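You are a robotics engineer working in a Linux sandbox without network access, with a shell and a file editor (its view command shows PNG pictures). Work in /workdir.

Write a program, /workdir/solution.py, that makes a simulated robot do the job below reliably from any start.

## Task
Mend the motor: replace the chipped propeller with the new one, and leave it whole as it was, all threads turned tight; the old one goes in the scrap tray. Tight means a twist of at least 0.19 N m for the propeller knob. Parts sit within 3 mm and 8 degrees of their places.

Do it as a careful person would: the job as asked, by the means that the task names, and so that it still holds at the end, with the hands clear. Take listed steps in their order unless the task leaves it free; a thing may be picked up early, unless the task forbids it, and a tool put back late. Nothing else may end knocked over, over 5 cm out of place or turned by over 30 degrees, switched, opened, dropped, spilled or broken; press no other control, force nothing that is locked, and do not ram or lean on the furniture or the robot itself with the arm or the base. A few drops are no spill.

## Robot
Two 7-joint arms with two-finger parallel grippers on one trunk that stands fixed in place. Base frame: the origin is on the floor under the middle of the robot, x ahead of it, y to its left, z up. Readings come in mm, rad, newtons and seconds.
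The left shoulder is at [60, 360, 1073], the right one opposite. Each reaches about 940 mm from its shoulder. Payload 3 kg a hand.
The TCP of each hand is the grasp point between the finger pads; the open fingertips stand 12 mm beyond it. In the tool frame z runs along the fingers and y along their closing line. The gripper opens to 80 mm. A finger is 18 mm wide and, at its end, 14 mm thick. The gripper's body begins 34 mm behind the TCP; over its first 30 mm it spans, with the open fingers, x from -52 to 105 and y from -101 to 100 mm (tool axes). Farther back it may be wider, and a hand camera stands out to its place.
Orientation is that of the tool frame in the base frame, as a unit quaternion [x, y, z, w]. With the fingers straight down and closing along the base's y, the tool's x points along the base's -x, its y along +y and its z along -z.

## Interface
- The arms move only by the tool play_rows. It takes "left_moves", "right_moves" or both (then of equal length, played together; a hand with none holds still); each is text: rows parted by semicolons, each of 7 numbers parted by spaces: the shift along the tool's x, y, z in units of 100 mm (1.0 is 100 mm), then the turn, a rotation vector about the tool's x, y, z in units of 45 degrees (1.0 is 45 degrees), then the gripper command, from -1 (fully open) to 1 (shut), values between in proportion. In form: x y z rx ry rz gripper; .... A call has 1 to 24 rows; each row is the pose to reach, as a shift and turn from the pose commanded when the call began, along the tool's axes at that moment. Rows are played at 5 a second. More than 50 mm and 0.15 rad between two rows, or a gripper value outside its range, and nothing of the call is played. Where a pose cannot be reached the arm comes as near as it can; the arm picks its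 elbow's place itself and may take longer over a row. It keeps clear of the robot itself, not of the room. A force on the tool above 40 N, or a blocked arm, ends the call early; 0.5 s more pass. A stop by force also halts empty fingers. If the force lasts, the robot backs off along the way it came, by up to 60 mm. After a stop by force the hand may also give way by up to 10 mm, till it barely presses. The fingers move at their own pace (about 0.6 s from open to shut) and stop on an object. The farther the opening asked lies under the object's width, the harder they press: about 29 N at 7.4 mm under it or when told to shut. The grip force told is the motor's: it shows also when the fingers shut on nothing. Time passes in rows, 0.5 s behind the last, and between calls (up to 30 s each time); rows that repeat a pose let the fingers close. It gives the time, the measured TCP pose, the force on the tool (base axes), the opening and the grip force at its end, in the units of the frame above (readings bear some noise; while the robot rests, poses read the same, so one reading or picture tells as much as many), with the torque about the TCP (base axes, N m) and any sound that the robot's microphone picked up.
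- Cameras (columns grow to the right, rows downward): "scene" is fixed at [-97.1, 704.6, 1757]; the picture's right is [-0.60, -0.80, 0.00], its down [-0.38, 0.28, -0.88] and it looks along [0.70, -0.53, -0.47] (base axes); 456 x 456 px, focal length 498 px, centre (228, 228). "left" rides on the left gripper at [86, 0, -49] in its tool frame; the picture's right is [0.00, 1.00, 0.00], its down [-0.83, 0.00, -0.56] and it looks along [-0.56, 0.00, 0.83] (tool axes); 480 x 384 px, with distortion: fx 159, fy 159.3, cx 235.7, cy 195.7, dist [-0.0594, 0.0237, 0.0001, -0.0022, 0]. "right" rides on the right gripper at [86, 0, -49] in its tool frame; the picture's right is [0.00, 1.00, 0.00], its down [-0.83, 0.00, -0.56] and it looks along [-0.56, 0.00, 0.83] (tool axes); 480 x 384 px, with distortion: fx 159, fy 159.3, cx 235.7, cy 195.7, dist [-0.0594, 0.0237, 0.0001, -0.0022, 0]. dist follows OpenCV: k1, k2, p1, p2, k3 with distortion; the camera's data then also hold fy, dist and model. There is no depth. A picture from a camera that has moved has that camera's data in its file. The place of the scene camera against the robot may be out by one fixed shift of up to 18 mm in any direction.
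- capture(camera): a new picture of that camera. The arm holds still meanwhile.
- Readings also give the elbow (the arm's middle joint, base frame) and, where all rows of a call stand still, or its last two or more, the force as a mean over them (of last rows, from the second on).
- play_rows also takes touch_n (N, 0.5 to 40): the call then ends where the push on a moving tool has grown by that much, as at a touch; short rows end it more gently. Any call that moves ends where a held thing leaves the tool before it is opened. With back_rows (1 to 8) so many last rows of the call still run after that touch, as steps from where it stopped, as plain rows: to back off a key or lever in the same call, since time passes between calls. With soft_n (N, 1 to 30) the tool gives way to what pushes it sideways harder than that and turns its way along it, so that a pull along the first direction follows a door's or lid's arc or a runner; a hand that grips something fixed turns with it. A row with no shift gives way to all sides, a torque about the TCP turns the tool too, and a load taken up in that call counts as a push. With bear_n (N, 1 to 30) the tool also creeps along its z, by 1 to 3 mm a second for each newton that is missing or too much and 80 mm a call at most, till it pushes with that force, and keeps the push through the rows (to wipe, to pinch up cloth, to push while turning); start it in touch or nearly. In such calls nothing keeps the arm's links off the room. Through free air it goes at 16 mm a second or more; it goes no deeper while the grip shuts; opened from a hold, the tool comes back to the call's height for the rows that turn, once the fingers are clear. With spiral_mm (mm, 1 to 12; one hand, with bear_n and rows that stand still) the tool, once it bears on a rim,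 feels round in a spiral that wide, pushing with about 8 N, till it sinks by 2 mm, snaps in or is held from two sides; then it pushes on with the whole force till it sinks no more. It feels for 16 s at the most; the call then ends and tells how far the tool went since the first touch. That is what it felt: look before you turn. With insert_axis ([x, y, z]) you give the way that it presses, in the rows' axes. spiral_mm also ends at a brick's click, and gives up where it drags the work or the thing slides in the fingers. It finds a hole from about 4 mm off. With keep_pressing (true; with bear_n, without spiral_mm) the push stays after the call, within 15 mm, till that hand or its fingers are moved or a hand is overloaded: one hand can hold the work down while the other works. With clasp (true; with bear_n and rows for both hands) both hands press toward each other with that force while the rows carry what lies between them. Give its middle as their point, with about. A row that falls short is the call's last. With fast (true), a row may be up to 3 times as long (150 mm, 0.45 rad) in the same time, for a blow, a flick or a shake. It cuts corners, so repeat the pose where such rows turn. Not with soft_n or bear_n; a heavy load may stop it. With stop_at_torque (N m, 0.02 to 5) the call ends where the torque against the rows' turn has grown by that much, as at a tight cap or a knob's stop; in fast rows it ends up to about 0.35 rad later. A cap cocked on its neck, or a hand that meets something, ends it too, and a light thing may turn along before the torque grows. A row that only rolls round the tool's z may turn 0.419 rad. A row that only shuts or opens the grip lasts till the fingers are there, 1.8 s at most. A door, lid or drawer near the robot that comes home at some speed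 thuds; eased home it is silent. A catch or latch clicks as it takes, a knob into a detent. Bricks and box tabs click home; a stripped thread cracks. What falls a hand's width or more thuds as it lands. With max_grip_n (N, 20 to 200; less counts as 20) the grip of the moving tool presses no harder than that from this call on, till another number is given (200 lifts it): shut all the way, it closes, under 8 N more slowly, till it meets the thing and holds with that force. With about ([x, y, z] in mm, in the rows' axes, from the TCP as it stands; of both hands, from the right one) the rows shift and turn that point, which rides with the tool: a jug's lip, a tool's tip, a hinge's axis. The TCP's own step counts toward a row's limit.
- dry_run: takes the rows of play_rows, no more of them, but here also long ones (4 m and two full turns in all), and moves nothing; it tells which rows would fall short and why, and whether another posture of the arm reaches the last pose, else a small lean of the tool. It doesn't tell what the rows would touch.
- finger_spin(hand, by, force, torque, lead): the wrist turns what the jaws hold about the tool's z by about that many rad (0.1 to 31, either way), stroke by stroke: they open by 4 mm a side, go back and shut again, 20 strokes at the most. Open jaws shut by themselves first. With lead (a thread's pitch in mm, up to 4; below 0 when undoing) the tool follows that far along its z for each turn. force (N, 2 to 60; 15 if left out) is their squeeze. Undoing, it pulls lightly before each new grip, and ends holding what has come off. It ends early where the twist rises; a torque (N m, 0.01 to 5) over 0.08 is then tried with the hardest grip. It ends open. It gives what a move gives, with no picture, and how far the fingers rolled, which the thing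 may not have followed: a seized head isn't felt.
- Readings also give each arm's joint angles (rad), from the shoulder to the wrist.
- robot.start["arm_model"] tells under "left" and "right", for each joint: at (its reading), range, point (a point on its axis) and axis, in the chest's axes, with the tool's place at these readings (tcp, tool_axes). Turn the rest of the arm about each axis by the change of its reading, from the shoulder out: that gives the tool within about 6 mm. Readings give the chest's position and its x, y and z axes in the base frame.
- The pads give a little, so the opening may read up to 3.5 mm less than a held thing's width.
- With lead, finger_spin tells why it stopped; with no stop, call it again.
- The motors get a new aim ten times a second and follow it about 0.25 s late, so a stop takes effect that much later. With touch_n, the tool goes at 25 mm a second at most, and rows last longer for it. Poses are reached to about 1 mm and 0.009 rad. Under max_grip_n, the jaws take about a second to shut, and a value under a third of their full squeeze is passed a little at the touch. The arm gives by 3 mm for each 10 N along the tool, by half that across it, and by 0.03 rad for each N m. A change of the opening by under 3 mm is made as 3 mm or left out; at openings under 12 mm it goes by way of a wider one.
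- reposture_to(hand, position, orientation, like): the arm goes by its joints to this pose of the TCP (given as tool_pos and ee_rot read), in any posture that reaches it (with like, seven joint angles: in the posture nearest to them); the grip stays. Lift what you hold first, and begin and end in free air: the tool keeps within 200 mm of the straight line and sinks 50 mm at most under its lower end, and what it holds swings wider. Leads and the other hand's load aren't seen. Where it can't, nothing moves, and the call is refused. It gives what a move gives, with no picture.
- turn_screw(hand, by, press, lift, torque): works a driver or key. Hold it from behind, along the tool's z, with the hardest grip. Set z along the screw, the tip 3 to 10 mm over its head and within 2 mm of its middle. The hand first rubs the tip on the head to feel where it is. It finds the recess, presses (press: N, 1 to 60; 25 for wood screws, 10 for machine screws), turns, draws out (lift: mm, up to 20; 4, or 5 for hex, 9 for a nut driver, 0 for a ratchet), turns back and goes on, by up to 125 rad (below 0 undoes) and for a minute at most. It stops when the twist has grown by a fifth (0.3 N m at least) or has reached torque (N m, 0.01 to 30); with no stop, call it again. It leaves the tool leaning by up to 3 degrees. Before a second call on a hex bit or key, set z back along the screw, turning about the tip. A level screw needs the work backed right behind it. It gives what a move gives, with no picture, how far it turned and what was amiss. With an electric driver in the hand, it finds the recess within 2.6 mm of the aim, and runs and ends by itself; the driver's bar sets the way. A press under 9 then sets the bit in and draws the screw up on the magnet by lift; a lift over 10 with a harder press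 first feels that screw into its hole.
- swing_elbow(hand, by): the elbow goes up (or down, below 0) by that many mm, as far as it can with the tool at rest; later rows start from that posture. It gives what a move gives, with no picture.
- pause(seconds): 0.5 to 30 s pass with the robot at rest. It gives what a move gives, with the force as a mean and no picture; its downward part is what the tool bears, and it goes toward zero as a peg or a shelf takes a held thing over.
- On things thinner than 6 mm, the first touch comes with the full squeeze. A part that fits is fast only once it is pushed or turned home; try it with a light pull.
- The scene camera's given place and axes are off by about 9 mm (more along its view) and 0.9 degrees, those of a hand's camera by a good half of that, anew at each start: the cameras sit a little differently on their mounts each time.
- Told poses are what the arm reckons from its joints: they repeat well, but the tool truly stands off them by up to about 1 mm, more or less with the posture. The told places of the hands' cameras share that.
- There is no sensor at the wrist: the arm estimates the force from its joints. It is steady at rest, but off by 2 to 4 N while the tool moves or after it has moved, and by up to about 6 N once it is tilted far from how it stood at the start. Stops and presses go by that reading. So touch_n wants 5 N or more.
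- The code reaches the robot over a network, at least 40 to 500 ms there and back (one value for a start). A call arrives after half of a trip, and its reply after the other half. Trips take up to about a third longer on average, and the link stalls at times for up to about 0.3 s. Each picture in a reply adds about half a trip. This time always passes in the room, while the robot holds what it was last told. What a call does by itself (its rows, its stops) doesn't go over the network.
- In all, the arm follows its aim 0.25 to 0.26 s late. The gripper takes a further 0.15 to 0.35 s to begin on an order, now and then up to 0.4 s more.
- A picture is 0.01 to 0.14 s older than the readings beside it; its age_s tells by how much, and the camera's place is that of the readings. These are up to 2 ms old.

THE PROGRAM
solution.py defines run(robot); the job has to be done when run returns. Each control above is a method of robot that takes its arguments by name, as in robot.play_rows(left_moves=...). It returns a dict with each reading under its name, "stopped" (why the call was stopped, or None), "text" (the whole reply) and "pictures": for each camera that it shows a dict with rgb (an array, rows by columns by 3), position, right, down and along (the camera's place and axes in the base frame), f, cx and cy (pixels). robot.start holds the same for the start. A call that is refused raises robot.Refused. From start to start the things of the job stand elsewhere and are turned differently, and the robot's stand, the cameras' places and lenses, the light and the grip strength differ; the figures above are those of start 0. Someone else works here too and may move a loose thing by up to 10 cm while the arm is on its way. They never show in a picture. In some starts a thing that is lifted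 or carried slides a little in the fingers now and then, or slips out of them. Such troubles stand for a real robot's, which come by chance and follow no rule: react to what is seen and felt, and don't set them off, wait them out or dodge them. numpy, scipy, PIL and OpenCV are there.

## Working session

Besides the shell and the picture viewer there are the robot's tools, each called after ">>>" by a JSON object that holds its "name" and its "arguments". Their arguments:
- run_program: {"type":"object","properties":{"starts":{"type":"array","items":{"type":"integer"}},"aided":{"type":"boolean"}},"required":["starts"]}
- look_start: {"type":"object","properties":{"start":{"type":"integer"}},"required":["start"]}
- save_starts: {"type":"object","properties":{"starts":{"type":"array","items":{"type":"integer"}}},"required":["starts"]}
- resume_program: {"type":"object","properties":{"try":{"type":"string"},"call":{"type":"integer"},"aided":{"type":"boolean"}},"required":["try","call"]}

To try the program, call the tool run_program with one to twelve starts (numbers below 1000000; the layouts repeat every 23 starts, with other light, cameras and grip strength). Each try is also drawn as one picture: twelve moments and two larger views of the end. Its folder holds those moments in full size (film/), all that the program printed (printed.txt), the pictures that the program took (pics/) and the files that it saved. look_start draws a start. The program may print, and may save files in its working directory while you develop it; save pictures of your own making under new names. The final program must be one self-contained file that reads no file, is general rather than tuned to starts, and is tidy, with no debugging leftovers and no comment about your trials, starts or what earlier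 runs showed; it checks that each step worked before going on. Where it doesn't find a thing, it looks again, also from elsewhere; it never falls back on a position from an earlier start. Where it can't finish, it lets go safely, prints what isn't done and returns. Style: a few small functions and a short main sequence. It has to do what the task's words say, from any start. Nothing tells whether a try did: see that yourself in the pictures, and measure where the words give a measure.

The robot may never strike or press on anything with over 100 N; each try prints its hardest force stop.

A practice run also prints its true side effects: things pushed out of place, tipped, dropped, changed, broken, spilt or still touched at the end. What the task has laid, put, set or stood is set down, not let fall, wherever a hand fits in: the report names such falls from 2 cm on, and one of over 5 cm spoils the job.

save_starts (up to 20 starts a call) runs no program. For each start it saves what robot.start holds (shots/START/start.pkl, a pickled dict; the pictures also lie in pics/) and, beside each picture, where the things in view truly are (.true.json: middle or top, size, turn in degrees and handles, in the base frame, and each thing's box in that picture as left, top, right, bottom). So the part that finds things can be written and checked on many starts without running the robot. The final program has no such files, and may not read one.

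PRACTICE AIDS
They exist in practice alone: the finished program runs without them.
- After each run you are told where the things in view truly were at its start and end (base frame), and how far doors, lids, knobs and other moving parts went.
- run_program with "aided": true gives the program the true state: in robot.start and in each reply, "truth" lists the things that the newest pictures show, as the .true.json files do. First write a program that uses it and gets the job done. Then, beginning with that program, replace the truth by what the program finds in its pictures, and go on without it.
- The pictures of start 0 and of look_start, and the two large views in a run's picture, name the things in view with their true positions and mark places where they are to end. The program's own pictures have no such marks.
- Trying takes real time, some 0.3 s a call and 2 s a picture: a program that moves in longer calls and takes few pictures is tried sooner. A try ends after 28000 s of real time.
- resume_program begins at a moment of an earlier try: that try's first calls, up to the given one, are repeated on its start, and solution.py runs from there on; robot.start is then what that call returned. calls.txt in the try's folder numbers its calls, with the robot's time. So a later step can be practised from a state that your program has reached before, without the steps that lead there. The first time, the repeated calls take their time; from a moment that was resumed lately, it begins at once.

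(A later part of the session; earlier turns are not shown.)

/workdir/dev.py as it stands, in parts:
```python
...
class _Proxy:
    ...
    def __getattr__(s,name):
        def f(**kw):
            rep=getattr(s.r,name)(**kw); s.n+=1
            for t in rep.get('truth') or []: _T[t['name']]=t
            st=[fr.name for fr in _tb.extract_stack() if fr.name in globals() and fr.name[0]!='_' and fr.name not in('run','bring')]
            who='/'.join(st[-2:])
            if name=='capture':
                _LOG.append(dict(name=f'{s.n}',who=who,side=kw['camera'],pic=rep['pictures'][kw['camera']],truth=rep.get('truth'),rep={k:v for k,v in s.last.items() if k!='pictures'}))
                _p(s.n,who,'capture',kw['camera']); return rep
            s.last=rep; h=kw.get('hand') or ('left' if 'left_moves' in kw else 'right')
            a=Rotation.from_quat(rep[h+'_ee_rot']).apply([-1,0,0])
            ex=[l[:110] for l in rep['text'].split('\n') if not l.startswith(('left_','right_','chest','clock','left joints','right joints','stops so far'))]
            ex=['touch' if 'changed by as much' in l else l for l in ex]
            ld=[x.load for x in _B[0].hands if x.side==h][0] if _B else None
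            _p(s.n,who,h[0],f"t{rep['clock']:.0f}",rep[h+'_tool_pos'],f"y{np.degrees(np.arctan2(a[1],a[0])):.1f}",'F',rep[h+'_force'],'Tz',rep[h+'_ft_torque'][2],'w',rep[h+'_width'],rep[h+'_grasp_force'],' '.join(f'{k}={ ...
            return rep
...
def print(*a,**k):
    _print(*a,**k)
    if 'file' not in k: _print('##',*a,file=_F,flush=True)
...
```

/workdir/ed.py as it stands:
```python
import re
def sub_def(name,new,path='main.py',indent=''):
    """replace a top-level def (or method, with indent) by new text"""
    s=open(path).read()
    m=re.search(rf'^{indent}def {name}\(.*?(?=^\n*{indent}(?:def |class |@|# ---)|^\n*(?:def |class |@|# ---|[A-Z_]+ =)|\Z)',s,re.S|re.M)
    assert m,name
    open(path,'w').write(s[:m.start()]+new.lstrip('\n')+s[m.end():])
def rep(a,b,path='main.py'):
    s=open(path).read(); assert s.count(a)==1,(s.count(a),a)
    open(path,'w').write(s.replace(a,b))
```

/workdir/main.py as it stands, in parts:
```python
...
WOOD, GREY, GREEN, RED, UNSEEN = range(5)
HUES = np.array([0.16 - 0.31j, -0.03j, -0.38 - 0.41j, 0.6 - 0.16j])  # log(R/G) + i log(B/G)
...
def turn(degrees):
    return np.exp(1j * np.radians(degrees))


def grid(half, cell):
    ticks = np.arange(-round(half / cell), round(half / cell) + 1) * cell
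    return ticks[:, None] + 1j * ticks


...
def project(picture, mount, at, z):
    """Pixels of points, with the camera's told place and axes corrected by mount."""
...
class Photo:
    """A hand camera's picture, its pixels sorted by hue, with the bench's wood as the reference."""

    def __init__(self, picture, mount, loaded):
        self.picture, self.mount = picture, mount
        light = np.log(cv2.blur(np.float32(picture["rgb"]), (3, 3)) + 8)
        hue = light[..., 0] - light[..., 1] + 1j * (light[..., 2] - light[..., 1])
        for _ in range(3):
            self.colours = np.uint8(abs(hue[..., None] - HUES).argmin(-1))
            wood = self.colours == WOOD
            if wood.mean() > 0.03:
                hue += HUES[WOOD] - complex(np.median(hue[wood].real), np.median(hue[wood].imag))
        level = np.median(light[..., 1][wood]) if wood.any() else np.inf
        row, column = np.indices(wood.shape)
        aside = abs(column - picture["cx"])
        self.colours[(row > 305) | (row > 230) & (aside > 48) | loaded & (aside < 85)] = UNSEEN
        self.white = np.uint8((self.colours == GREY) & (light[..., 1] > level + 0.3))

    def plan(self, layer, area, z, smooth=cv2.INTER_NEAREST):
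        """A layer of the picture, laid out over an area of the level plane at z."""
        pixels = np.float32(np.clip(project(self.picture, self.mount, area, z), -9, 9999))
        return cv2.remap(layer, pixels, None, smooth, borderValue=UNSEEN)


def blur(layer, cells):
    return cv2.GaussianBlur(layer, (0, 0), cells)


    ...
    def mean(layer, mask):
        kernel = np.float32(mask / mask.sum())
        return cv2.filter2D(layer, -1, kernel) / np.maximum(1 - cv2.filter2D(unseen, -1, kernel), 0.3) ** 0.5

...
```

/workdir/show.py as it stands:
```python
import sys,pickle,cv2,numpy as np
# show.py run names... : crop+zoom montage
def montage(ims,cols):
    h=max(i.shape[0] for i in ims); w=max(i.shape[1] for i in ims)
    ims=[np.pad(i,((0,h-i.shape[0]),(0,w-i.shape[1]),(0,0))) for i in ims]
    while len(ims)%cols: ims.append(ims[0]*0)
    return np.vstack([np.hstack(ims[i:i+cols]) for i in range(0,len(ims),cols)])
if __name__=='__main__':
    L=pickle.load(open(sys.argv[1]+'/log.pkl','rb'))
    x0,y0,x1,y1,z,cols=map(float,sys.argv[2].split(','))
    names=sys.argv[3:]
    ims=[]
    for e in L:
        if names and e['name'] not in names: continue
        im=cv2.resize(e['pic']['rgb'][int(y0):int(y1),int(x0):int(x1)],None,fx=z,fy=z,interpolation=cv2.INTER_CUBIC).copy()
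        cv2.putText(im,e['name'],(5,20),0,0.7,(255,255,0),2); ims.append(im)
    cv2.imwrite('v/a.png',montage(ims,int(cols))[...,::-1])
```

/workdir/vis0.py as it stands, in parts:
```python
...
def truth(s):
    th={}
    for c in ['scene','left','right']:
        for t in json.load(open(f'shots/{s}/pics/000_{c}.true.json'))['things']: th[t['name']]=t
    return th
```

```bash
cd /workdir && sed -n '1,400p' runs/012*/trace.txt | grep -v 'sight_knob' | cut -c1-200
```

```text
1 spot_motor l t2 [579.3, 230.1, 1235.4] y-0.1 F [-0.3, -0.7, 0.3] Tz 0.1 w 80.0 0.0   
2 spot_motor r t3 [579.8, -229.9, 1235.4] y0.0 F [0.7, 1.6, -2.4] Tz -0.01 w 80.0 0.0   
3 spot_motor capture left
4 spot_motor capture right
  > spot_motor 0.00 (727.0,-57.0) 730 right T[714.0, -58.0, 983.0] y-88.0 t0
5 measure_motor/park r t6 [389.6, -550.0, 1189.7] y-0.0 F [1.4, 0.9, -0.1] Tz -0.12 w 80.0 0.0   
  > fit_camera left bore 0.34 (720.2,-60.0) 727.3 mount [0.4 0.3 0. ] [-0.02  0.02 -0.  ] res [0.01]
  > fit_camera left bore 0.41 (713.4,-57.7) 734.2 mount [-1.3 -1.  -0.1] [ 0.05 -0.04  0.  ] res [0.02, 0.02]
  > fit_camera left bore 0.40 (713.4,-57.4) 732.8 mount [-0.7 -1.3 -0.9] [ 0.19 -0.09 -0.  ] res [0.23, 0.11, 0.1]
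  > fit_camera left bore 0.38 (713.3,-57.2) 733.2 mount [-0.7 -1.1 -0.6] [ 0.19 -0.07  0.03] res [0.27, 0.18, 0.04, 0.11]
  > fit_camera left bore 0.43 (713.5,-57.6) 731.4 mount [-1.  -1.8 -1.3] [0.23 0.01 0.16] res [0.24, 0.1, 0.26, 0.29, 0.33]
16 measure_motor/park l t24 [701.2, -48.7, 1102.2] y167.6 F [1.1, 0.2, 1.3] Tz -0.04 w 80.0 0.1   
17 measure_motor/park l t28 [437.8, 458.5, 1177.6] y-29.5 F [0.1, 0.3, -0.4] Tz 0.19 w 80.0 0.0   
18 measure_motor/park l t30 [390.2, 550.5, 1191.5] y0.3 F [-0.4, 0.8, 1.1] Tz 0.0 w 80.0 0.1   
  > fit_camera right bore 0.57 (721.0,-58.9) 732.3 mount [ 0.3 -0.5 -0. ] [0.02 0.01 0.  ] res [0.01]
  > fit_camera right bore 0.56 (713.7,-58.3) 738.5 mount [ 3.4 -2.9 -0.1] [ 0.12  0.1  -0.  ] res [0.04, 0.03]
  > fit_camera right bore 0.63 (713.6,-58.2) 740.1 mount [ 3.2 -2.  -0.9] [0.14 0.16 0.05] res [0.12, 0.02, 0.07]
  > fit_camera right bore 0.63 (713.6,-58.0) 740.8 mount [ 3.2 -1.9 -1. ] [0.08 0.21 0.07] res [0.11, 0.13, 0.25, 0.2]
27 measure_motor r t47 [714.0, -58.8, 1100.0] y114.7 F [1.0, -1.6, 0.8] Tz -0.02 w 7.4 0.1   
28 measure_motor r t48 [713.0, -57.5, 1063.3] y114.7 F [1.6, -0.1, 0.4] Tz -0.05 w 7.4 0.1   
29 measure_motor r t51 [713.3, -57.4, 1042.2] y114.7 F [0.8, 1.4, -0.3] Tz 0.0 w 7.4 0.1 touch_n=7 ['touch'] 
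30 measure_motor r t52 [713.4, -57.2, 1042.2] y114.7 F [0.2, 1.4, 0.6] Tz -0.08 w 7.4 0.1 touch_n=7 ['touch'] 
31 measure_motor r t53 [713.7, -56.9, 1062.1] y114.7 F [0.5, 0.6, -1.5] Tz -0.18 w 7.4 0.0   
32 measure_motor r t55 [713.6, -57.2, 1062.2] y114.8 F [3.4, -0.3, -1.9] Tz -0.15 w 79.6 0.2   
  > fit_camera right bore 0.69 (713.6,-58.0) 740.2 mount [ 3.  -2.2 -0.6] [0.08 0.29 0.12] res [0.08, 0.13, 0.24, 0.23, 0.11]
  > fit_camera right bore 0.66 (713.6,-58.0) 740.2 mount [ 2.9 -2.2 -0.5] [0.09 0.32 0.15] res [0.05, 0.01, 0.26, 0.28, 0.12, 0.15]
  > fit_camera right bore 0.67 (713.6,-58.0) 740.2 mount [ 2.9 -2.2 -0.5] [0.09 0.31 0.14] res [0.05, 0.02, 0.25, 0.29, 0.13, 0.16, 0.02]
  > fit_camera right bore 0.58 (713.6,-58.0) 740.2 mount [ 2.9 -2.3 -1. ] [0.07 0.32 0.15] res [0.06, 0.1, 0.23, 0.24, 0.19, 0.25, 0.19, 0.4]
  > fit_camera left bore 0.58 (713.3,-57.5) 739.8 mount [-1.   2.9 -6.2] [0.22 0.   0.17] res [0.31, 0.13, 0.25, 0.34, 0.43]
  > measure_motor (713.6,-58.0) z 740.2 old -89 knob -90 T[714.0, -58.0, 983.0] y-88.0 t0
## Done: find the motor.
42 lookouts/travel r t79 [586.4, -230.2, 1121.4] y0.1 F [1.4, 0.9, -1.2] Tz -0.1 w 79.6 0.1   
43 survey/lookouts capture right
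44 lookouts/travel r t82 [580.4, 109.4, 1120.4] y-0.2 F [2.4, -1.4, -1.0] Tz -0.08 w 79.6 0.1   
45 survey/lookouts capture right
  > locate new propeller True 0.70 bore 0.58 (618.6,123.5) y167.3 T[621.0, 119.0, 760.0] y169.0 t0
  > locate scrap tray True 0.69 bore 0.58 (718.6,-335.1) y112.7 T[711.0, -329.0, 744.0] y-68.0 tNone
46 straddle/travel r t87 [713.8, -61.0, 1067.5] y-0.1 F [-0.1, 0.0, -1.2] Tz 0.05 w 79.6 0.0   
47 take/straddle r t88 [713.7, -61.2, 1067.3] y-0.1 F [-0.5, 0.4, -1.3] Tz 0.04 w 52.6 0.0   
48 take/straddle r t89 [713.2, -60.8, 1054.5] y-0.1 F [1.5, 0.2, -0.4] Tz -0.04 w 52.6 0.0   
49 take/straddle r t90 [713.4, -61.1, 1053.4] y0.3 F [1.3, 1.1, -0.9] Tz -0.03 w 52.6 0.1   
50 take/straddle r t92 [713.6, -61.1, 1027.2] y0.3 F [2.4, -1.4, -0.2] Tz -0.06 w 52.6 0.1 touch_n=7  
51 take r t168 [711.4, -56.4, 1030.0] y-128.0 F [2.0, 0.7, -1.0] Tz -0.14 w 54.6 0.0  ['fingers rolled: -16.598', 'strokes: 7'] T[711.0, -56.0, 1025.0] y138.0 t0
52 take r t230 [711.5, -56.3, 1032.5] y-128.1 F [1.4, -0.2, -0.8] Tz 0.07 w 55.0 0.1  ['fingers rolled: -12.566', 'strokes: 5'] T[711.0, -56.0, 1027.0] y137.0 t0
53 take r t275 [715.4, -60.2, 1040.1] y-127.6 F [0.8, 0.0, -2.2] Tz 0.15 w 35.9 31.7  ['fingers rolled: -9.425', 'strokes: 4', 'stopped: it has come off its thread and is still held'] T[716.0, -60.0, 
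54 take r t276 [715.4, -60.4, 1054.6] y-127.6 F [0.9, 0.5, -1.6] Tz 0.05 w 35.9 30.8   T[716.0, -60.0, 1048.0] y-42.0 t1
55 set_aside/travel r t277 [715.3, -60.3, 1080.0] y-127.6 F [1.3, 1.4, -0.7] Tz -0.19 w 35.9 30.9   T[716.0, -61.0, 1074.0] y-42.0 t1
56 set_aside/travel r t282 [602.4, -143.6, 1080.2] y68.4 F [0.2, 0.5, -1.6] Tz -0.17 w 35.9 31.2   T[602.0, -144.0, 1074.0] y154.0 t0
57 set_aside/travel r t285 [550.8, -181.5, 1080.4] y-6.4 F [1.0, -0.7, -0.6] Tz -0.01 w 35.9 30.8   T[551.0, -181.0, 1074.0] y79.0 t1
58 set_aside/travel r t289 [551.0, -181.7, 783.9] y-6.3 F [1.4, 0.2, -0.8] Tz -0.12 w 35.9 30.9   T[551.0, -181.0, 778.0] y80.0 t1
59 set_aside/set_down r t292 [551.6, -181.1, 754.2] y-6.3 F [0.1, 0.5, -2.0] Tz 0.01 w 35.9 31.1 touch_n=7 ['touch'] T[551.0, -181.0, 748.0] y80.0 t0
60 set_aside/set_down r t293 [551.6, -181.1, 754.2] y-6.3 F [0.1, 0.6, -2.2] Tz 0.0 w 51.9 0.2   
61 set_aside/set_down r t295 [551.2, -180.8, 794.0] y-6.3 F [0.8, 0.9, -2.8] Tz -0.13 w 51.9 0.1   
## Done: take the knob off.
62 straddle/travel r t299 [550.0, -180.5, 1080.2] y-6.3 F [1.1, 1.2, -1.5] Tz -0.03 w 51.9 0.1   
63 straddle/travel r t301 [712.7, -57.4, 1080.7] y-14.0 F [1.4, -0.2, -1.3] Tz -0.04 w 51.9 0.0   
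64 straddle/travel r t302 [712.7, -58.0, 1056.6] y-13.9 F [2.1, -2.0, -2.2] Tz 0.18 w 51.9 0.0   
65 straddle/travel r t303 [712.9, -57.8, 1056.4] y-13.9 F [2.1, -2.1, -1.9] Tz 0.16 w 51.9 0.1   
66 take/straddle r t304 [712.9, -57.8, 1056.5] y-14.4 F [2.0, -2.1, -2.1] Tz 0.16 w 47.6 0.0   
67 take/straddle r t305 [713.5, -57.7, 1043.2] y-13.9 F [0.9, -0.3, -1.5] Tz 0.19 w 47.6 0.0   
68 take/straddle r t307 [713.5, -57.9, 1016.2] y-13.9 F [0.5, 0.9, -2.9] Tz 0.07 w 47.6 0.0 touch_n=7  
69 take r t308 [713.6, -57.9, 1016.5] y-13.9 F [0.4, 1.2, -2.7] Tz 0.08 w 31.2 30.4   
70 take r t310 [713.1, -57.7, 1055.3] y-13.9 F [1.4, 0.8, -2.1] Tz 0.01 w 31.2 31.1   T[713.0, -58.0, 1047.0] y-88.0 t0
71 set_aside/travel r t312 [713.2, -57.9, 1081.3] y-14.0 F [1.2, -0.3, -3.1] Tz -0.1 w 31.2 30.9   T[713.0, -58.0, 1073.0] y-88.0 t0
72 set_aside/travel r t314 [537.1, -300.8, 1080.5] y31.2 F [-0.1, 0.1, -1.6] Tz -0.11 w 31.2 31.2   T[537.0, -301.0, 1073.0] y-43.0 t0
73 set_aside/travel r t318 [536.8, -300.5, 783.6] y31.1 F [1.9, -0.2, -1.9] Tz -0.01 w 31.2 31.0   T[537.0, -301.0, 776.0] y-43.0 t0
74 set_aside/set_down r t321 [537.3, -301.3, 752.9] y31.1 F [3.0, -0.2, -0.9] Tz 0.01 w 31.2 30.7 touch_n=7 ['touch'] T[537.0, -301.0, 745.0] y-43.0 t0
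75 set_aside/set_down r t322 [537.3, -301.3, 752.8] y31.1 F [3.0, 0.0, -0.9] Tz 0.01 w 47.2 0.0   
76 set_aside/set_down r t324 [536.9, -301.3, 793.0] y31.1 F [-1.2, -1.0, -2.3] Tz -0.11 w 47.2 0.0   
## Done: take the washer off.
77 lookouts/travel r t328 [586.4, -229.0, 1120.1] y0.2 F [1.4, -0.4, -1.6] Tz -0.07 w 47.2 0.1   
78 survey/lookouts r t330 [586.2, -229.0, 1120.1] y0.1 F [0.8, -0.4, -1.5] Tz -0.06 w 80.0 0.1   
79 survey/lookouts capture right
80 lookouts/travel r t333 [581.1, 108.6, 1119.2] y-0.1 F [-0.5, -0.2, -1.5] Tz 0.0 w 80.0 0.1   
81 survey/lookouts capture right
  > locate knob True 0.78 bore 0.58 (551.3,-184.4) y80.0 T[551.0, -181.0, 748.0] y80.0 t0
  > locate washer True 0.94 bore 0.58 (538.2,-301.8) y-30.0 T[537.0, -301.0, 745.0] y-43.0 t0
  > locate new propeller True 0.71 bore 0.58 (618.6,123.5) y168.0 T[621.0, 119.0, 760.0] y169.0 t0
  > locate scrap tray True 0.69 bore 0.58 (718.6,-333.0) y112.7 T[711.0, -329.0, 744.0] y-68.0 tNone
82 straddle/travel r t339 [713.0, -28.2, 1080.0] y91.1 F [0.0, 0.3, 0.4] Tz -0.06 w 80.0 0.0   
83 straddle/travel r t340 [713.6, -28.2, 1038.1] y90.8 F [1.3, -0.3, -0.2] Tz -0.03 w 80.0 0.1   
84 straddle/travel r t341 [713.6, -58.0, 1038.1] y90.8 F [1.2, 1.2, -2.1] Tz -0.08 w 80.0 0.1   
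85 take/straddle r t342 [713.6, -58.2, 1038.4] y90.8 F [0.9, 1.0, -1.4] Tz -0.09 w 71.0 0.0   
86 take/straddle r t343 [713.8, -58.1, 1024.2] y91.1 F [2.5, 1.0, -0.8] Tz -0.05 w 71.0 0.0   
87 take/straddle r t346 [713.1, -58.3, 997.4] y91.1 F [0.8, 1.5, 1.2] Tz 0.1 w 71.0 0.0 touch_n=7  
88 take r t348 [713.2, -58.3, 997.4] y91.1 F [0.9, 1.3, 0.9] Tz 0.1 w 53.8 30.9   
89 take r t351 [714.0, -58.0, 1077.1] y91.1 F [0.6, 0.8, -3.0] Tz -0.04 w 53.8 30.6   T[714.0, -58.0, 1063.0] y-88.0 t0
90 lay_in_tray/travel r t352 [713.9, -58.1, 1080.2] y91.1 F [2.0, 0.4, -3.3] Tz -0.03 w 53.8 30.7   T[714.0, -58.0, 1066.0] y-88.0 t0
91 lay_in_tray/travel r t357 [669.3, -382.0, 1080.3] y-63.0 F [0.3, -0.4, -3.5] Tz -0.11 w 53.8 30.8   T[669.0, -383.0, 1066.0] y117.0 t0
92 lay_in_tray/travel r t360 [669.3, -382.4, 829.9] y-62.9 F [2.3, 1.6, -2.1] Tz 0.04 w 53.8 30.7   T[669.0, -383.0, 816.0] y118.0 t0
93 lay_in_tray/travel r t362 [718.9, -333.0, 829.9] y-62.9 F [0.0, 0.3, -1.1] Tz -0.05 w 53.8 31.0   T[719.0, -334.0, 816.0] y118.0 t0
94 lay_in_tray capture right
  > locate scrap tray False 0.23 bore 0.58 (718.6,-333.0) y112.7 T[711.0, -329.0, 754.0] y-68.0 t0
95 lookouts/travel r t367 [587.1, -229.6, 1120.4] y-0.0 F [1.8, 1.0, -4.3] Tz -0.11 w 53.8 31.1   T[588.0, -230.0, 1106.0] y-180.0 t0
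96 search/lookouts capture right
  > locate scrap tray False 0.28 bore 0.58 (718.6,-333.0) y112.7 T[711.0, -329.0, 754.0] y-68.0 t0
97 lookouts/travel r t371 [581.9, 109.5, 1121.2] y-0.1 F [0.3, -0.2, -3.1] Tz -0.01 w 53.8 31.4   T[582.0, 109.0, 1107.0] y-180.0 t0
98 search/lookouts capture right
  > locate scrap tray True 0.77 bore 0.58 (708.6,-318.0) y112.7 T[711.0, -329.0, 744.0] y-68.0 tNone
99 lay_in_tray/travel r t375 [639.4, -318.3, 1080.9] y-63.1 F [1.3, 0.0, -1.0] Tz 0.04 w 53.8 31.1   T[639.0, -319.0, 1067.0] y117.0 t0
100 lay_in_tray/travel r t378 [638.6, -317.5, 830.0] y-63.0 F [1.6, 0.8, -1.2] Tz -0.02 w 53.8 31.1   T[639.0, -318.0, 816.0] y117.0 t0
101 lay_in_tray/travel r t380 [707.9, -318.5, 829.7] y-63.1 F [0.6, 0.6, -3.1] Tz -0.2 w 53.8 30.8   T[708.0, -319.0, 816.0] y117.0 t0
102 lay_in_tray capture right
  > locate scrap tray False 0.21 bore 0.58 (708.6,-318.0) y112.7 T[711.0, -329.0, 754.0] y-68.0 t0
103 lookouts/travel r t385 [587.0, -230.3, 1120.8] y-0.2 F [1.3, 0.2, -1.2] Tz 0.04 w 53.8 31.0   T[588.0, -230.0, 1107.0] y-180.0 t0
104 search/lookouts capture right
  > locate scrap tray False 0.28 bore 0.58 (708.6,-318.0) y112.7 T[711.0, -329.0, 754.0] y-68.0 t0
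105 lookouts/travel r t389 [581.7, 109.4, 1121.1] y0.0 F [1.4, 1.2, -2.7] Tz 0.1 w 53.8 31.0   T[582.0, 109.0, 1107.0] y-180.0 t0
106 search/lookouts capture right
  > locate scrap tray True 0.78 bore 0.58 (710.7,-320.1) y112.7 T[711.0, -329.0, 744.0] y-68.0 tNone
107 lay_in_tray/set_down r t395 [581.2, 110.0, 1043.7] y0.1 F [0.8, 0.9, -2.9] Tz -0.01 w 53.8 30.7 touch_n=7  T[582.0, 110.0, 1030.0] y-180.0 t0
108 lay_in_tray/set_down r t400 [581.4, 109.8, 967.6] y0.1 F [0.2, 0.3, -2.1] Tz -0.03 w 53.8 31.5 touch_n=7  T[582.0, 110.0, 953.0] y-180.0 t0
109 lay_in_tray/set_down r t405 [580.9, 109.7, 890.6] y0.1 F [1.1, -0.8, -2.6] Tz -0.02 w 53.8 31.1 touch_n=7  T[581.0, 110.0, 876.0] y-180.0 t0
110 lay_in_tray/set_down r t410 [580.9, 109.9, 814.3] y0.0 F [2.3, 0.4, -1.0] Tz 0.06 w 53.8 31.4 touch_n=7  T[581.0, 110.0, 800.0] y-180.0 t0
111 lay_in_tray/set_down r t411 [581.2, 110.3, 814.3] y0.1 F [2.1, 0.6, 0.0] Tz 0.07 w 53.8 30.8 touch_n=7 ['touch'] T[582.0, 110.0, 800.0] y-180.0 t0
112 lay_in_tray/set_down r t412 [581.4, 110.1, 814.3] y0.0 F [2.0, -0.1, 0.4] Tz 0.12 w 53.8 31.2 touch_n=7 ['touch'] T[582.0, 110.0, 800.0] y-180.0 t0
## Trying again: something lies under the chipped propeller.
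113 recover r t413 [580.7, 109.4, 819.8] y0.1 F [1.3, -0.6, -1.6] Tz -0.08 w 53.8 31.0   T[581.0, 109.0, 806.0] y-180.0 t0
114 set_aside/travel r t417 [580.3, 109.6, 1079.7] y0.1 F [1.0, -0.1, -2.2] Tz -0.02 w 53.8 30.7   T[581.0, 109.0, 1066.0] y-180.0 t0
115 set_aside/travel r t421 [493.4, -391.8, 1080.8] y121.4 F [1.5, 1.3, -2.9] Tz 0.0 w 53.8 31.0   T[493.0, -391.0, 1067.0] y-58.0 t0
116 set_aside/travel r t425 [493.2, -391.8, 805.3] y121.3 F [1.3, 0.6, -1.8] Tz 0.02 w 53.8 31.3   T[493.0, -392.0, 791.0] y-58.0 t0
117 set_aside/set_down r t428 [494.0, -391.9, 774.0] y121.3 F [0.0, -1.1, -1.2] Tz 0.07 w 53.8 30.3 touch_n=7 ['touch'] T[494.0, -392.0, 760.0] y-58.0 t0
118 set_aside/set_down r t429 [493.1, -391.9, 774.2] y121.3 F [-0.6, -1.4, -1.1] Tz 0.04 w 70.2 0.6   
119 set_aside/set_down r t431 [493.3, -392.3, 813.4] y121.2 F [1.2, -1.5, -2.4] Tz -0.07 w 69.8 0.0  ['heard: thud, thud'] 
120 straddle/travel r t432 [494.3, -392.4, 814.9] y121.3 F [0.6, -2.4, -2.3] Tz -0.06 w 69.8 0.2   
121 straddle/travel r t432 [494.6, -391.1, 815.0] y120.8 F [0.7, -2.2, -2.7] Tz -0.03 w 69.8 0.0   
122 take/straddle r t434 [494.6, -391.2, 815.1] y120.8 F [0.7, -2.1, -2.7] Tz -0.04 w 80.0 0.0   
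123 take/straddle capture right
  > locate chipped propeller False 0.34 bore 0.58 (494.1,-391.4) y-58.8 T[254.0, -172.0, 20.0] y-139.0 t180
124 lookouts/travel r t439 [585.3, -229.9, 1120.5] y-0.2 F [1.0, -1.4, -0.7] Tz -0.12 w 80.0 0.1   
125 search/lookouts capture right
  > locate chipped propeller True 0.64 bore 0.58 (850.6,-120.7) y118.0 T[254.0, -172.0, 20.0] y-139.0 t180
## Trying again: the chipped propeller lies out of the right hand's reach.
126 lookouts/travel r t441 [585.3, -230.1, 1120.4] y0.0 F [0.9, -1.3, -0.8] Tz -0.11 w 80.0 0.0   
127 search/lookouts capture right
  > locate chipped propeller True 0.64 bore 0.58 (855.0,-126.5) y120.0 T[254.0, -172.0, 20.0] y-139.0 t180
## Stopped: the chipped propeller is out of reach. Not done: scrap the chipped propeller, fit the new propeller, put the washer back, put the knob back, tighten the knob.
128 let_go/park r t444 [388.4, -550.2, 1170.1] y0.1 F [1.2, 0.6, -0.7] Tz -0.05 w 80.0 0.1   
```

View /workdir/runs/012_start2/film.png

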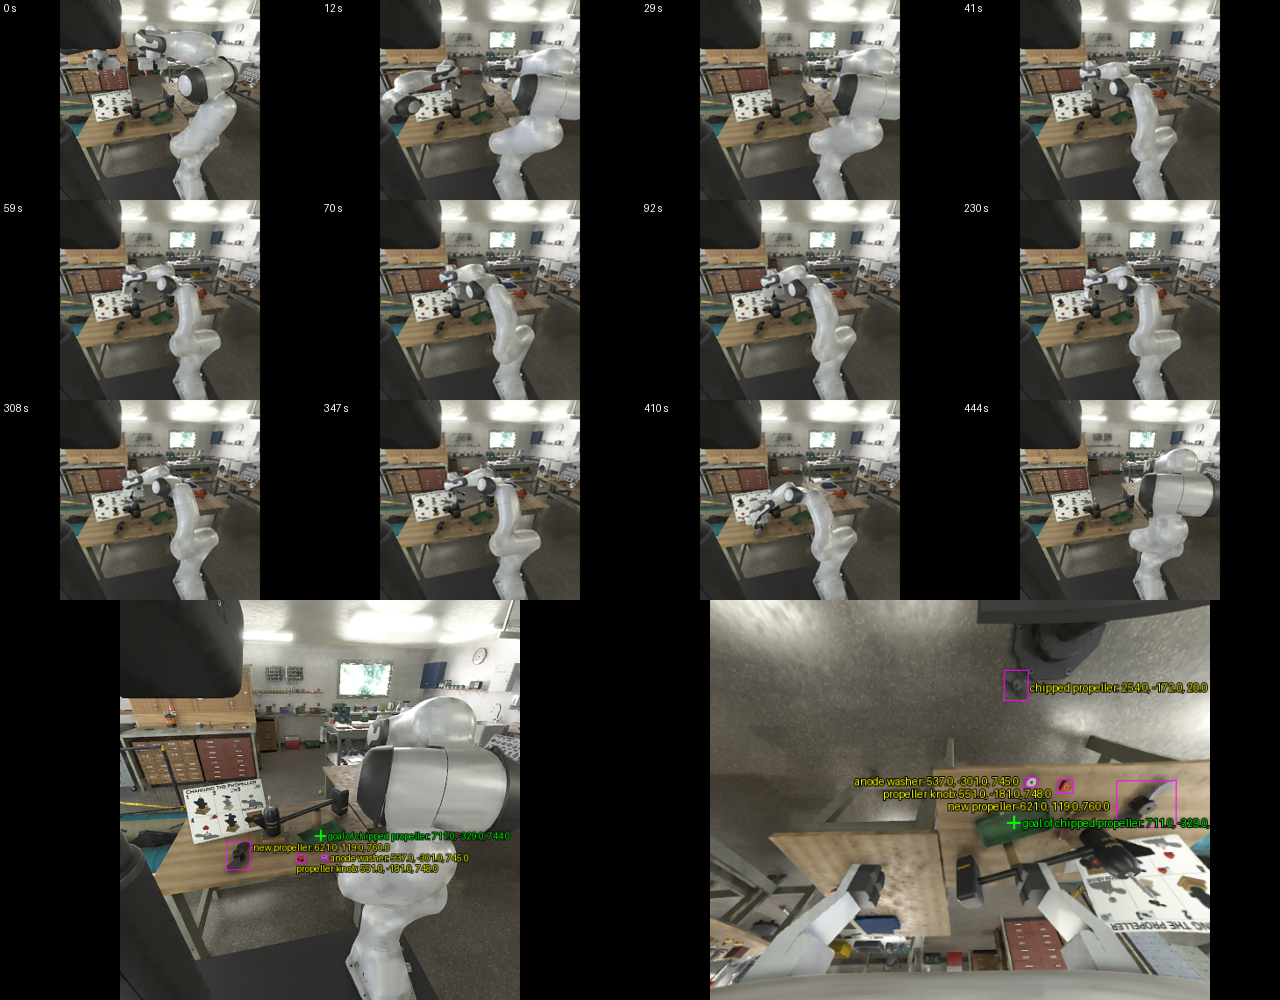

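```bash
cd /workdir && cat > cl.py <<'EOF'
# cl.py run cols names... : photos beside their colour classes
import pickle,sys
from main import *
from show import montage
PAL=np.uint8([[200,150,90],[90,90,90],[0,200,0],[255,0,0],[0,0,120]])
if __name__=='__main__':
    L=pickle.load(open(sys.argv[1]+'/log.pkl','rb')); ims=[]
    for e in L:
        if e['name'] in sys.argv[3:]:
            ph=Photo(e['pic'],e['mount'],e['rep'][e['side']+'_grasp_force']>8)
            im=e['pic']['rgb'].copy(); cv2.putText(im,e['name'],(5,20),0,0.7,(255,255,0),2)
            c=PAL[ph.colours]; c[ph.white>0]=255
            ims+=[im,c]
    cv2.imwrite('v/a.png',montage(ims,int(sys.argv[2]))[...,::-1])
EOF
cat > mp.py <<'EOF'
import pickle,sys
from main import *
from show import montage
ims=[]
for r in sys.argv[1:]:
    B=pickle.load(open(r+'/bench.pkl','rb')); L=pickle.load(open(r+'/log.pkl','rb'))
    es=[e for e in L if 'survey' in e['who']][-2:]
    for e in es:
        ph=Photo(e['pic'],e['mount'],False); ims.append(ph.plan(e['pic']['rgb'],B['area'],B['z'],cv2.INTER_LINEAR))
    m=cv2.cvtColor(np.uint8(np.clip(B['room']*2+40*(B['room']>0),0,255)),cv2.COLOR_GRAY2RGB)
    for at,rr,f,t in B['card']:
        i,j=np.unravel_index(abs(B['area']-at).argmin(),B['area'].shape); cv2.circle(m,(int(j),int(i)),1,(255,0,0),-1)
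    ims.append(m)
cv2.imwrite('v/b.png',montage([cv2.resize(i[::-1,::-1],None,fx=2,fy=2) for i in ims],3)[...,::-1])
EOF
python3 cl.py runs/012_start2 4 79 81 94 96 && python3 mp.py runs/012_start2
```

```text
(no output)
```

View /workdir/v/a.png

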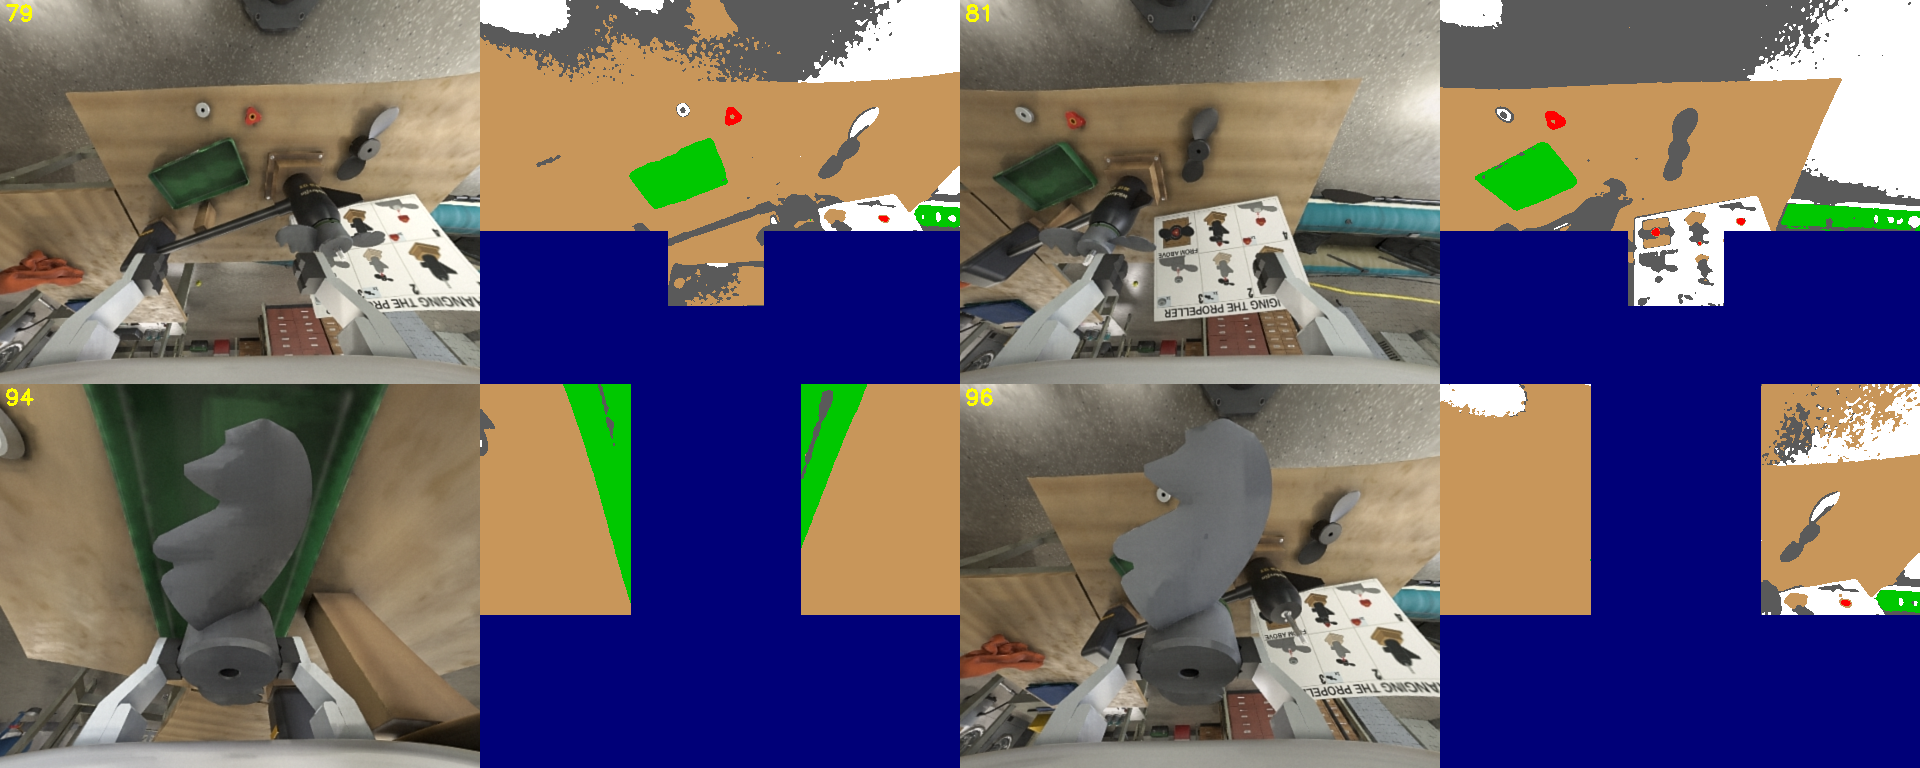

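View /workdir/v/b.png

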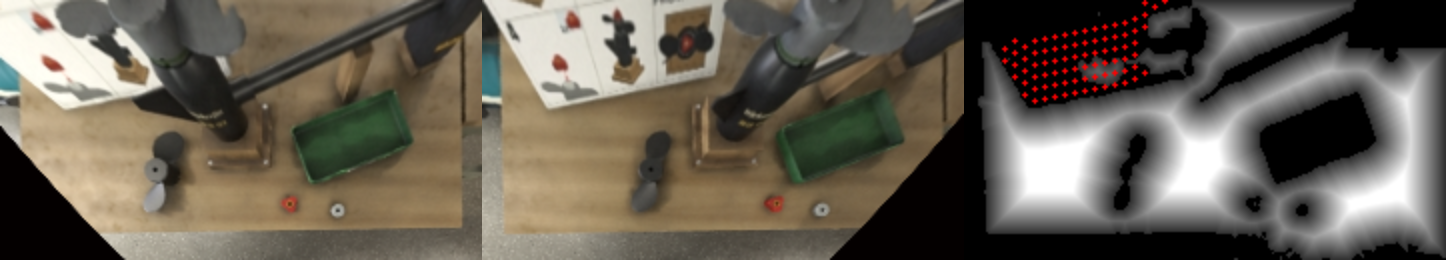

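```bash
cd /workdir && cat > h3.py <<'EOF'
import pickle,sys
from main import *
from vis0 import truth
from show import montage
ims=[]
local=grid(600,5)[40:170]
for s in range(23):
    st=pickle.load(open(f'shots/{s}/start.pkl','rb')); T=truth(s); o=T['chipped propeller']
    area=complex(*o['centre'][:2])+local*turn(o['yaw']+90)
    out=[]
    for k in ('left','right'):
        ph=Photo(st['pictures'][k],np.zeros(6),False)
        rgb=ph.plan(ph.picture['rgb'],area,740,cv2.INTER_LINEAR); col=ph.plan(ph.colours,area,740)
        l=np.log(np.float32(rgb)+8); hue=l[...,0]-l[...,1]+1j*(l[...,2]-l[...,1])
        w=(local.real>-215)&(local.real<-150)&(abs(local.imag)<500)&(col!=UNSEEN); f=(local.real<-245)&(local.real>-320)&(abs(local.imag)<500)&(col!=UNSEEN)
        m=complex(np.median(hue[w].real),np.median(hue[w].imag))
        out.append(f'wood {m:.2f} d90 {np.percentile(abs(hue[w]-m),90):.2f} floor d10,50 {np.percentile(abs(hue[f]-m),[10,50]).round(2)} as wood {np.mean(col[f]==WOOD):.2f}')
        if k=='left': ims.append(rgb[::-1,::-1])
    print(s,' | '.join(out))
cv2.imwrite('v/a.png',montage(ims,6)[...,::-1])
EOF
python3 h3.py
```

```text
0 wood 0.14-0.33j d90 0.03 floor d10,50 [0.22 0.24] as wood 0.03 | wood 0.15-0.33j d90 0.11 floor d10,50 [0.17 0.22] as wood 1.00
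1 wood 0.18-0.32j d90 0.04 floor d10,50 [0.21 0.23] as wood 0.00 | wood 0.17-0.30j d90 0.09 floor d10,50 [0.19 0.23] as wood 1.00
2 wood 0.21-0.35j d90 0.04 floor d10,50 [0.21 0.23] as wood 0.63 | wood 0.16-0.30j d90 0.09 floor d10,50 [0.19 0.22] as wood 0.58
3 wood 0.13-0.27j d90 0.05 floor d10,50 [0.24 0.29] as wood 0.00 | wood 0.12-0.28j d90 0.11 floor d10,50 [0.21 0.27] as wood 0.00
4 wood 0.13-0.27j d90 0.38 floor d10,50 [0.21 0.25] as wood 0.00 | wood 0.17-0.27j d90 0.30 floor d10,50 [0.15 0.22] as wood 1.00
5 wood 0.20-0.34j d90 0.05 floor d10,50 [0.2  0.22] as wood 0.04 | wood 0.17-0.29j d90 0.10 floor d10,50 [0.16 0.22] as wood 0.93
6 wood 0.09-0.29j d90 0.04 floor d10,50 [0.21 0.23] as wood 0.00 | wood 0.12-0.29j d90 0.10 floor d10,50 [0.18 0.21] as wood 0.99
7 wood 0.17-0.28j d90 0.05 floor d10,50 [0.21 0.24] as wood 0.00 | wood 0.15-0.26j d90 0.08 floor d10,50 [0.19 0.23] as wood 0.66
8 wood 0.12-0.26j d90 0.05 floor d10,50 [0.2  0.22] as wood 0.00 | wood 0.11-0.23j d90 0.08 floor d10,50 [0.19 0.24] as wood 0.24
9 wood 0.15-0.33j d90 0.03 floor d10,50 [0.22 0.24] as wood 0.00 | wood 0.05-0.26j d90 0.07 floor d10,50 [0.2  0.23] as wood 0.25
10 wood 0.16-0.38j d90 0.07 floor d10,50 [0.22 0.24] as wood 0.06 | wood 0.19-0.35j d90 0.10 floor d10,50 [0.19 0.23] as wood 1.00
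11 wood 0.14-0.33j d90 0.05 floor d10,50 [0.21 0.23] as wood 0.00 | wood 0.13-0.31j d90 0.10 floor d10,50 [0.18 0.21] as wood 0.52
12 wood 0.16-0.30j d90 0.03 floor d10,50 [0.22 0.24] as wood 0.00 | wood 0.14-0.28j d90 0.09 floor d10,50 [0.2  0.23] as wood 0.48
13 wood 0.13-0.30j d90 0.47 floor d10,50 [0.21 0.23] as wood 0.02 | wood 0.14-0.28j d90 0.38 floor d10,50 [0.19 0.23] as wood 0.30
14 wood 0.11-0.28j d90 0.06 floor d10,50 [0.21 0.24] as wood 0.01 | wood 0.13-0.24j d90 0.11 floor d10,50 [0.18 0.21] as wood 0.63
15 wood 0.16-0.32j d90 0.04 floor d10,50 [0.18 0.2 ] as wood 0.60 | wood 0.13-0.29j d90 0.10 floor d10,50 [0.16 0.2 ] as wood 0.99
16 wood 0.15-0.33j d90 0.03 floor d10,50 [0.23 0.24] as wood 0.00 | wood 0.14-0.35j d90 0.08 floor d10,50 [0.19 0.22] as wood 0.98
17 wood 0.13-0.29j d90 0.24 floor d10,50 [0.23 0.26] as wood 0.00 | wood 0.11-0.26j d90 0.15 floor d10,50 [0.18 0.21] as wood 1.00
18 wood 0.14-0.30j d90 0.37 floor d10,50 [0.23 0.25] as wood 0.00 | wood 0.12-0.26j d90 0.13 floor d10,50 [0.18 0.24] as wood 0.20
19 wood 0.15-0.30j d90 0.04 floor d10,50 [0.22 0.24] as wood 0.00 | wood 0.14-0.28j d90 0.09 floor d10,50 [0.19 0.23] as wood 0.43
20 wood 0.17-0.32j d90 0.05 floor d10,50 [0.21 0.25] as wood 0.00 | wood 0.17-0.29j d90 0.08 floor d10,50 [0.2  0.24] as wood 0.38
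21 wood 0.18-0.36j d90 0.45 floor d10,50 [0.21 0.24] as wood 0.00 | wood 0.12-0.29j d90 0.41 floor d10,50 [0.18 0.19] as wood 0.50
22 wood 0.19-0.34j d90 0.04 floor d10,50 [0.21 0.23] as wood 0.01 | wood 0.18-0.31j d90 0.09 floor d10,50 [0.16 0.2 ] as wood 1.00
```

View /workdir/v/a.png

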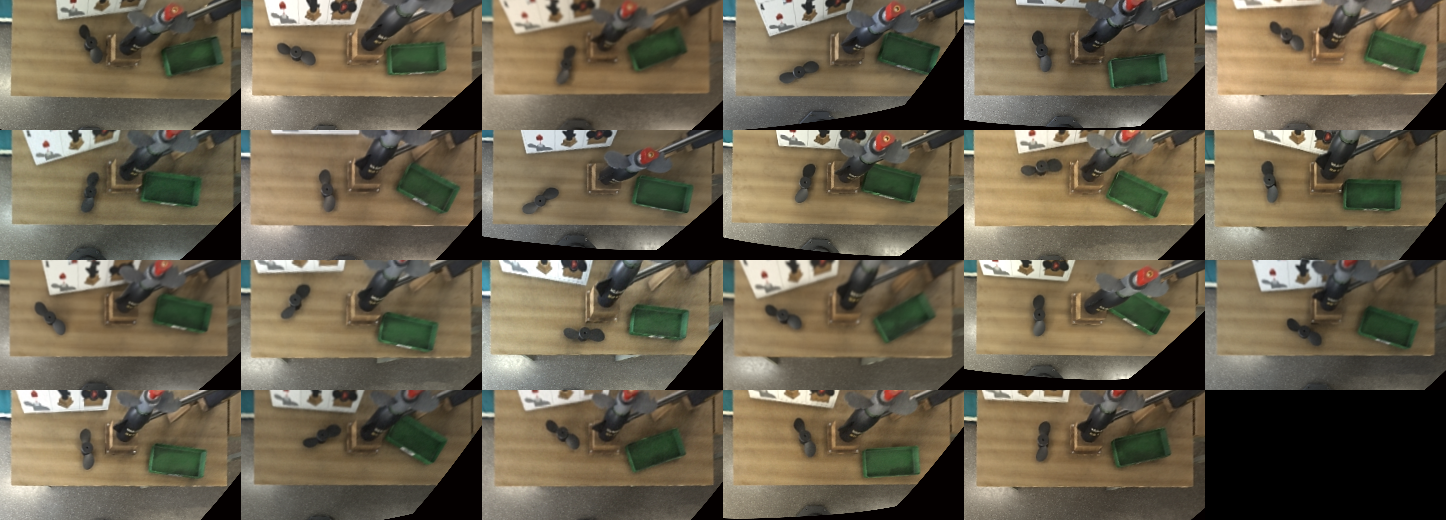

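```bash
cd /workdir && cp main.py main_v1.py && python3 - <<'EOF'
from ed import *
sub_def('__init__','''
    def __init__(self, picture, mount, loaded):
        self.picture, self.mount = picture, mount
        light = np.log(cv2.blur(np.float32(picture["rgb"]), (3, 3)) + 8)
        hue = light[..., 0] - light[..., 1] + 1j * (light[..., 2] - light[..., 1])
        row, column = np.indices(hue.shape)
        aside = abs(column - picture["cx"])
        gripper = (row > 305) | (row > 230) & (aside > 48)
        for window in (0.13, 0.1, 0.08):
            wood = (abs(hue - HUES[WOOD]) < window) & ~gripper
            if wood.mean() > 0.02:
                hue += HUES[WOOD] - hue[wood].mean()
        self.colours = np.uint8(abs(hue[..., None] - HUES).argmin(-1))
        self.colours[gripper | loaded & (aside < 100) & (self.colours == GREY)] = UNSEEN
        self.bare = np.uint8((abs(hue - HUES[WOOD]) < 0.13) & ~gripper)
        self.white = np.uint8((self.colours == GREY) & (light[..., 1] > np.median(light[:230, :, 1]) + 0.3))

    def hide(self, solids):
        """Count as unseen what these solids cover."""
        for at, radius, foot, top in solids:
            rims = project(self.picture, self.mount, at + radius * turn(np.arange(0, 360, 30)), [[foot], [top]])
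            cv2.fillConvexPoly(self.colours, cv2.convexHull(np.int32(rims.reshape(-1, 2))), UNSEEN)
''',indent='    ')
EOF
python3 h3.py | awk '{print $1, $11, $12, $(NF)}' | tr '\n' ';'; grep -n "class Photo" -A45 main.py | head -60
```

```text
0 wood 0.02 0.27;1 wood 0.00 0.06;2 wood 0.00 0.02;3 wood 0.00 0.00;4 wood 0.00 0.21;5 wood 0.00 0.29;6 wood 0.00 0.13;7 wood 0.00 0.00;8 wood 0.00 0.00;9 wood 0.00 0.00;10 wood 0.00 0.06;11 wood 0.00 0.03;12 wood 0.00 0.00;13 wood 0.00 0.00;14 wood 0.00 0.00;15 as wood 0.48;16 wood 0.00 0.01;17 wood 0.00 0.00;18 wood 0.00 0.00;19 wood 0.00 0.03;20 wood 0.00 0.00;21 wood 0.00 0.00;22 wood 0.00 0.31;126:class Photo:
127-    """A hand camera's picture, its pixels sorted by hue, with the bench's wood as the reference."""
128-
129-    def __init__(self, picture, mount, loaded):
130-        self.picture, self.mount = picture, mount
131-        light = np.log(cv2.blur(np.float32(picture["rgb"]), (3, 3)) + 8)
132-        hue = light[..., 0] - light[..., 1] + 1j * (light[..., 2] - light[..., 1])
133-        row, column = np.indices(hue.shape)
134-        aside = abs(column - picture["cx"])
135-        gripper = (row > 305) | (row > 230) & (aside > 48)
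136-        for window in (0.13, 0.1, 0.08):
137-            wood = (abs(hue - HUES[WOOD]) < window) & ~gripper
138-            if wood.mean() > 0.02:
139-                hue += HUES[WOOD] - hue[wood].mean()
140-        self.colours = np.uint8(abs(hue[..., None] - HUES).argmin(-1))
141-        self.colours[gripper | loaded & (aside < 100) & (self.colours == GREY)] = UNSEEN
142-        self.bare = np.uint8((abs(hue - HUES[WOOD]) < 0.13) & ~gripper)
143-        self.white = np.uint8((self.colours == GREY) & (light[..., 1] > np.median(light[:230, :, 1]) + 0.3))
144-
145-    def hide(self, solids):
146-        """Count as unseen what these solids cover."""
147-        for at, radius, foot, top in solids:
148-            rims = project(self.picture, self.mount, at + radius * turn(np.arange(0, 360, 30)), [[foot], [top]])
149-            cv2.fillConvexPoly(self.colours, cv2.convexHull(np.int32(rims.reshape(-1, 2))), UNSEEN)
150-
151-    def plan(self, layer, area, z, smooth=cv2.INTER_NEAREST):
152-        """A layer of the picture, laid out over an area of the level plane at z."""
153-        pixels = np.float32(np.clip(project(self.picture, self.mount, area, z), -9, 9999))
154-        return cv2.remap(layer, pixels, None, smooth, borderValue=UNSEEN)
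155-
156-
157-def blur(layer, cells):
158-    return cv2.GaussianBlur(layer, (0, 0), cells)
159-
160-
161-def best(fits):
162-    return max(fits, key=lambda fit: fit[0])
163-
164-
165-def spread(mask, cells):
166-    return cv2.distanceTransform(np.uint8(~mask), cv2.DIST_L2, 5) <= cells
167-
168-
169-def match_outline(photos, thing, near, z, span, cell, yaws=(0,), others=()):
170-    """Where the thing's outline fits best within span of near: (score up to 1, place, yaw)."""
171-    area = near + grid(span + thing.radius + 12, cell)
```

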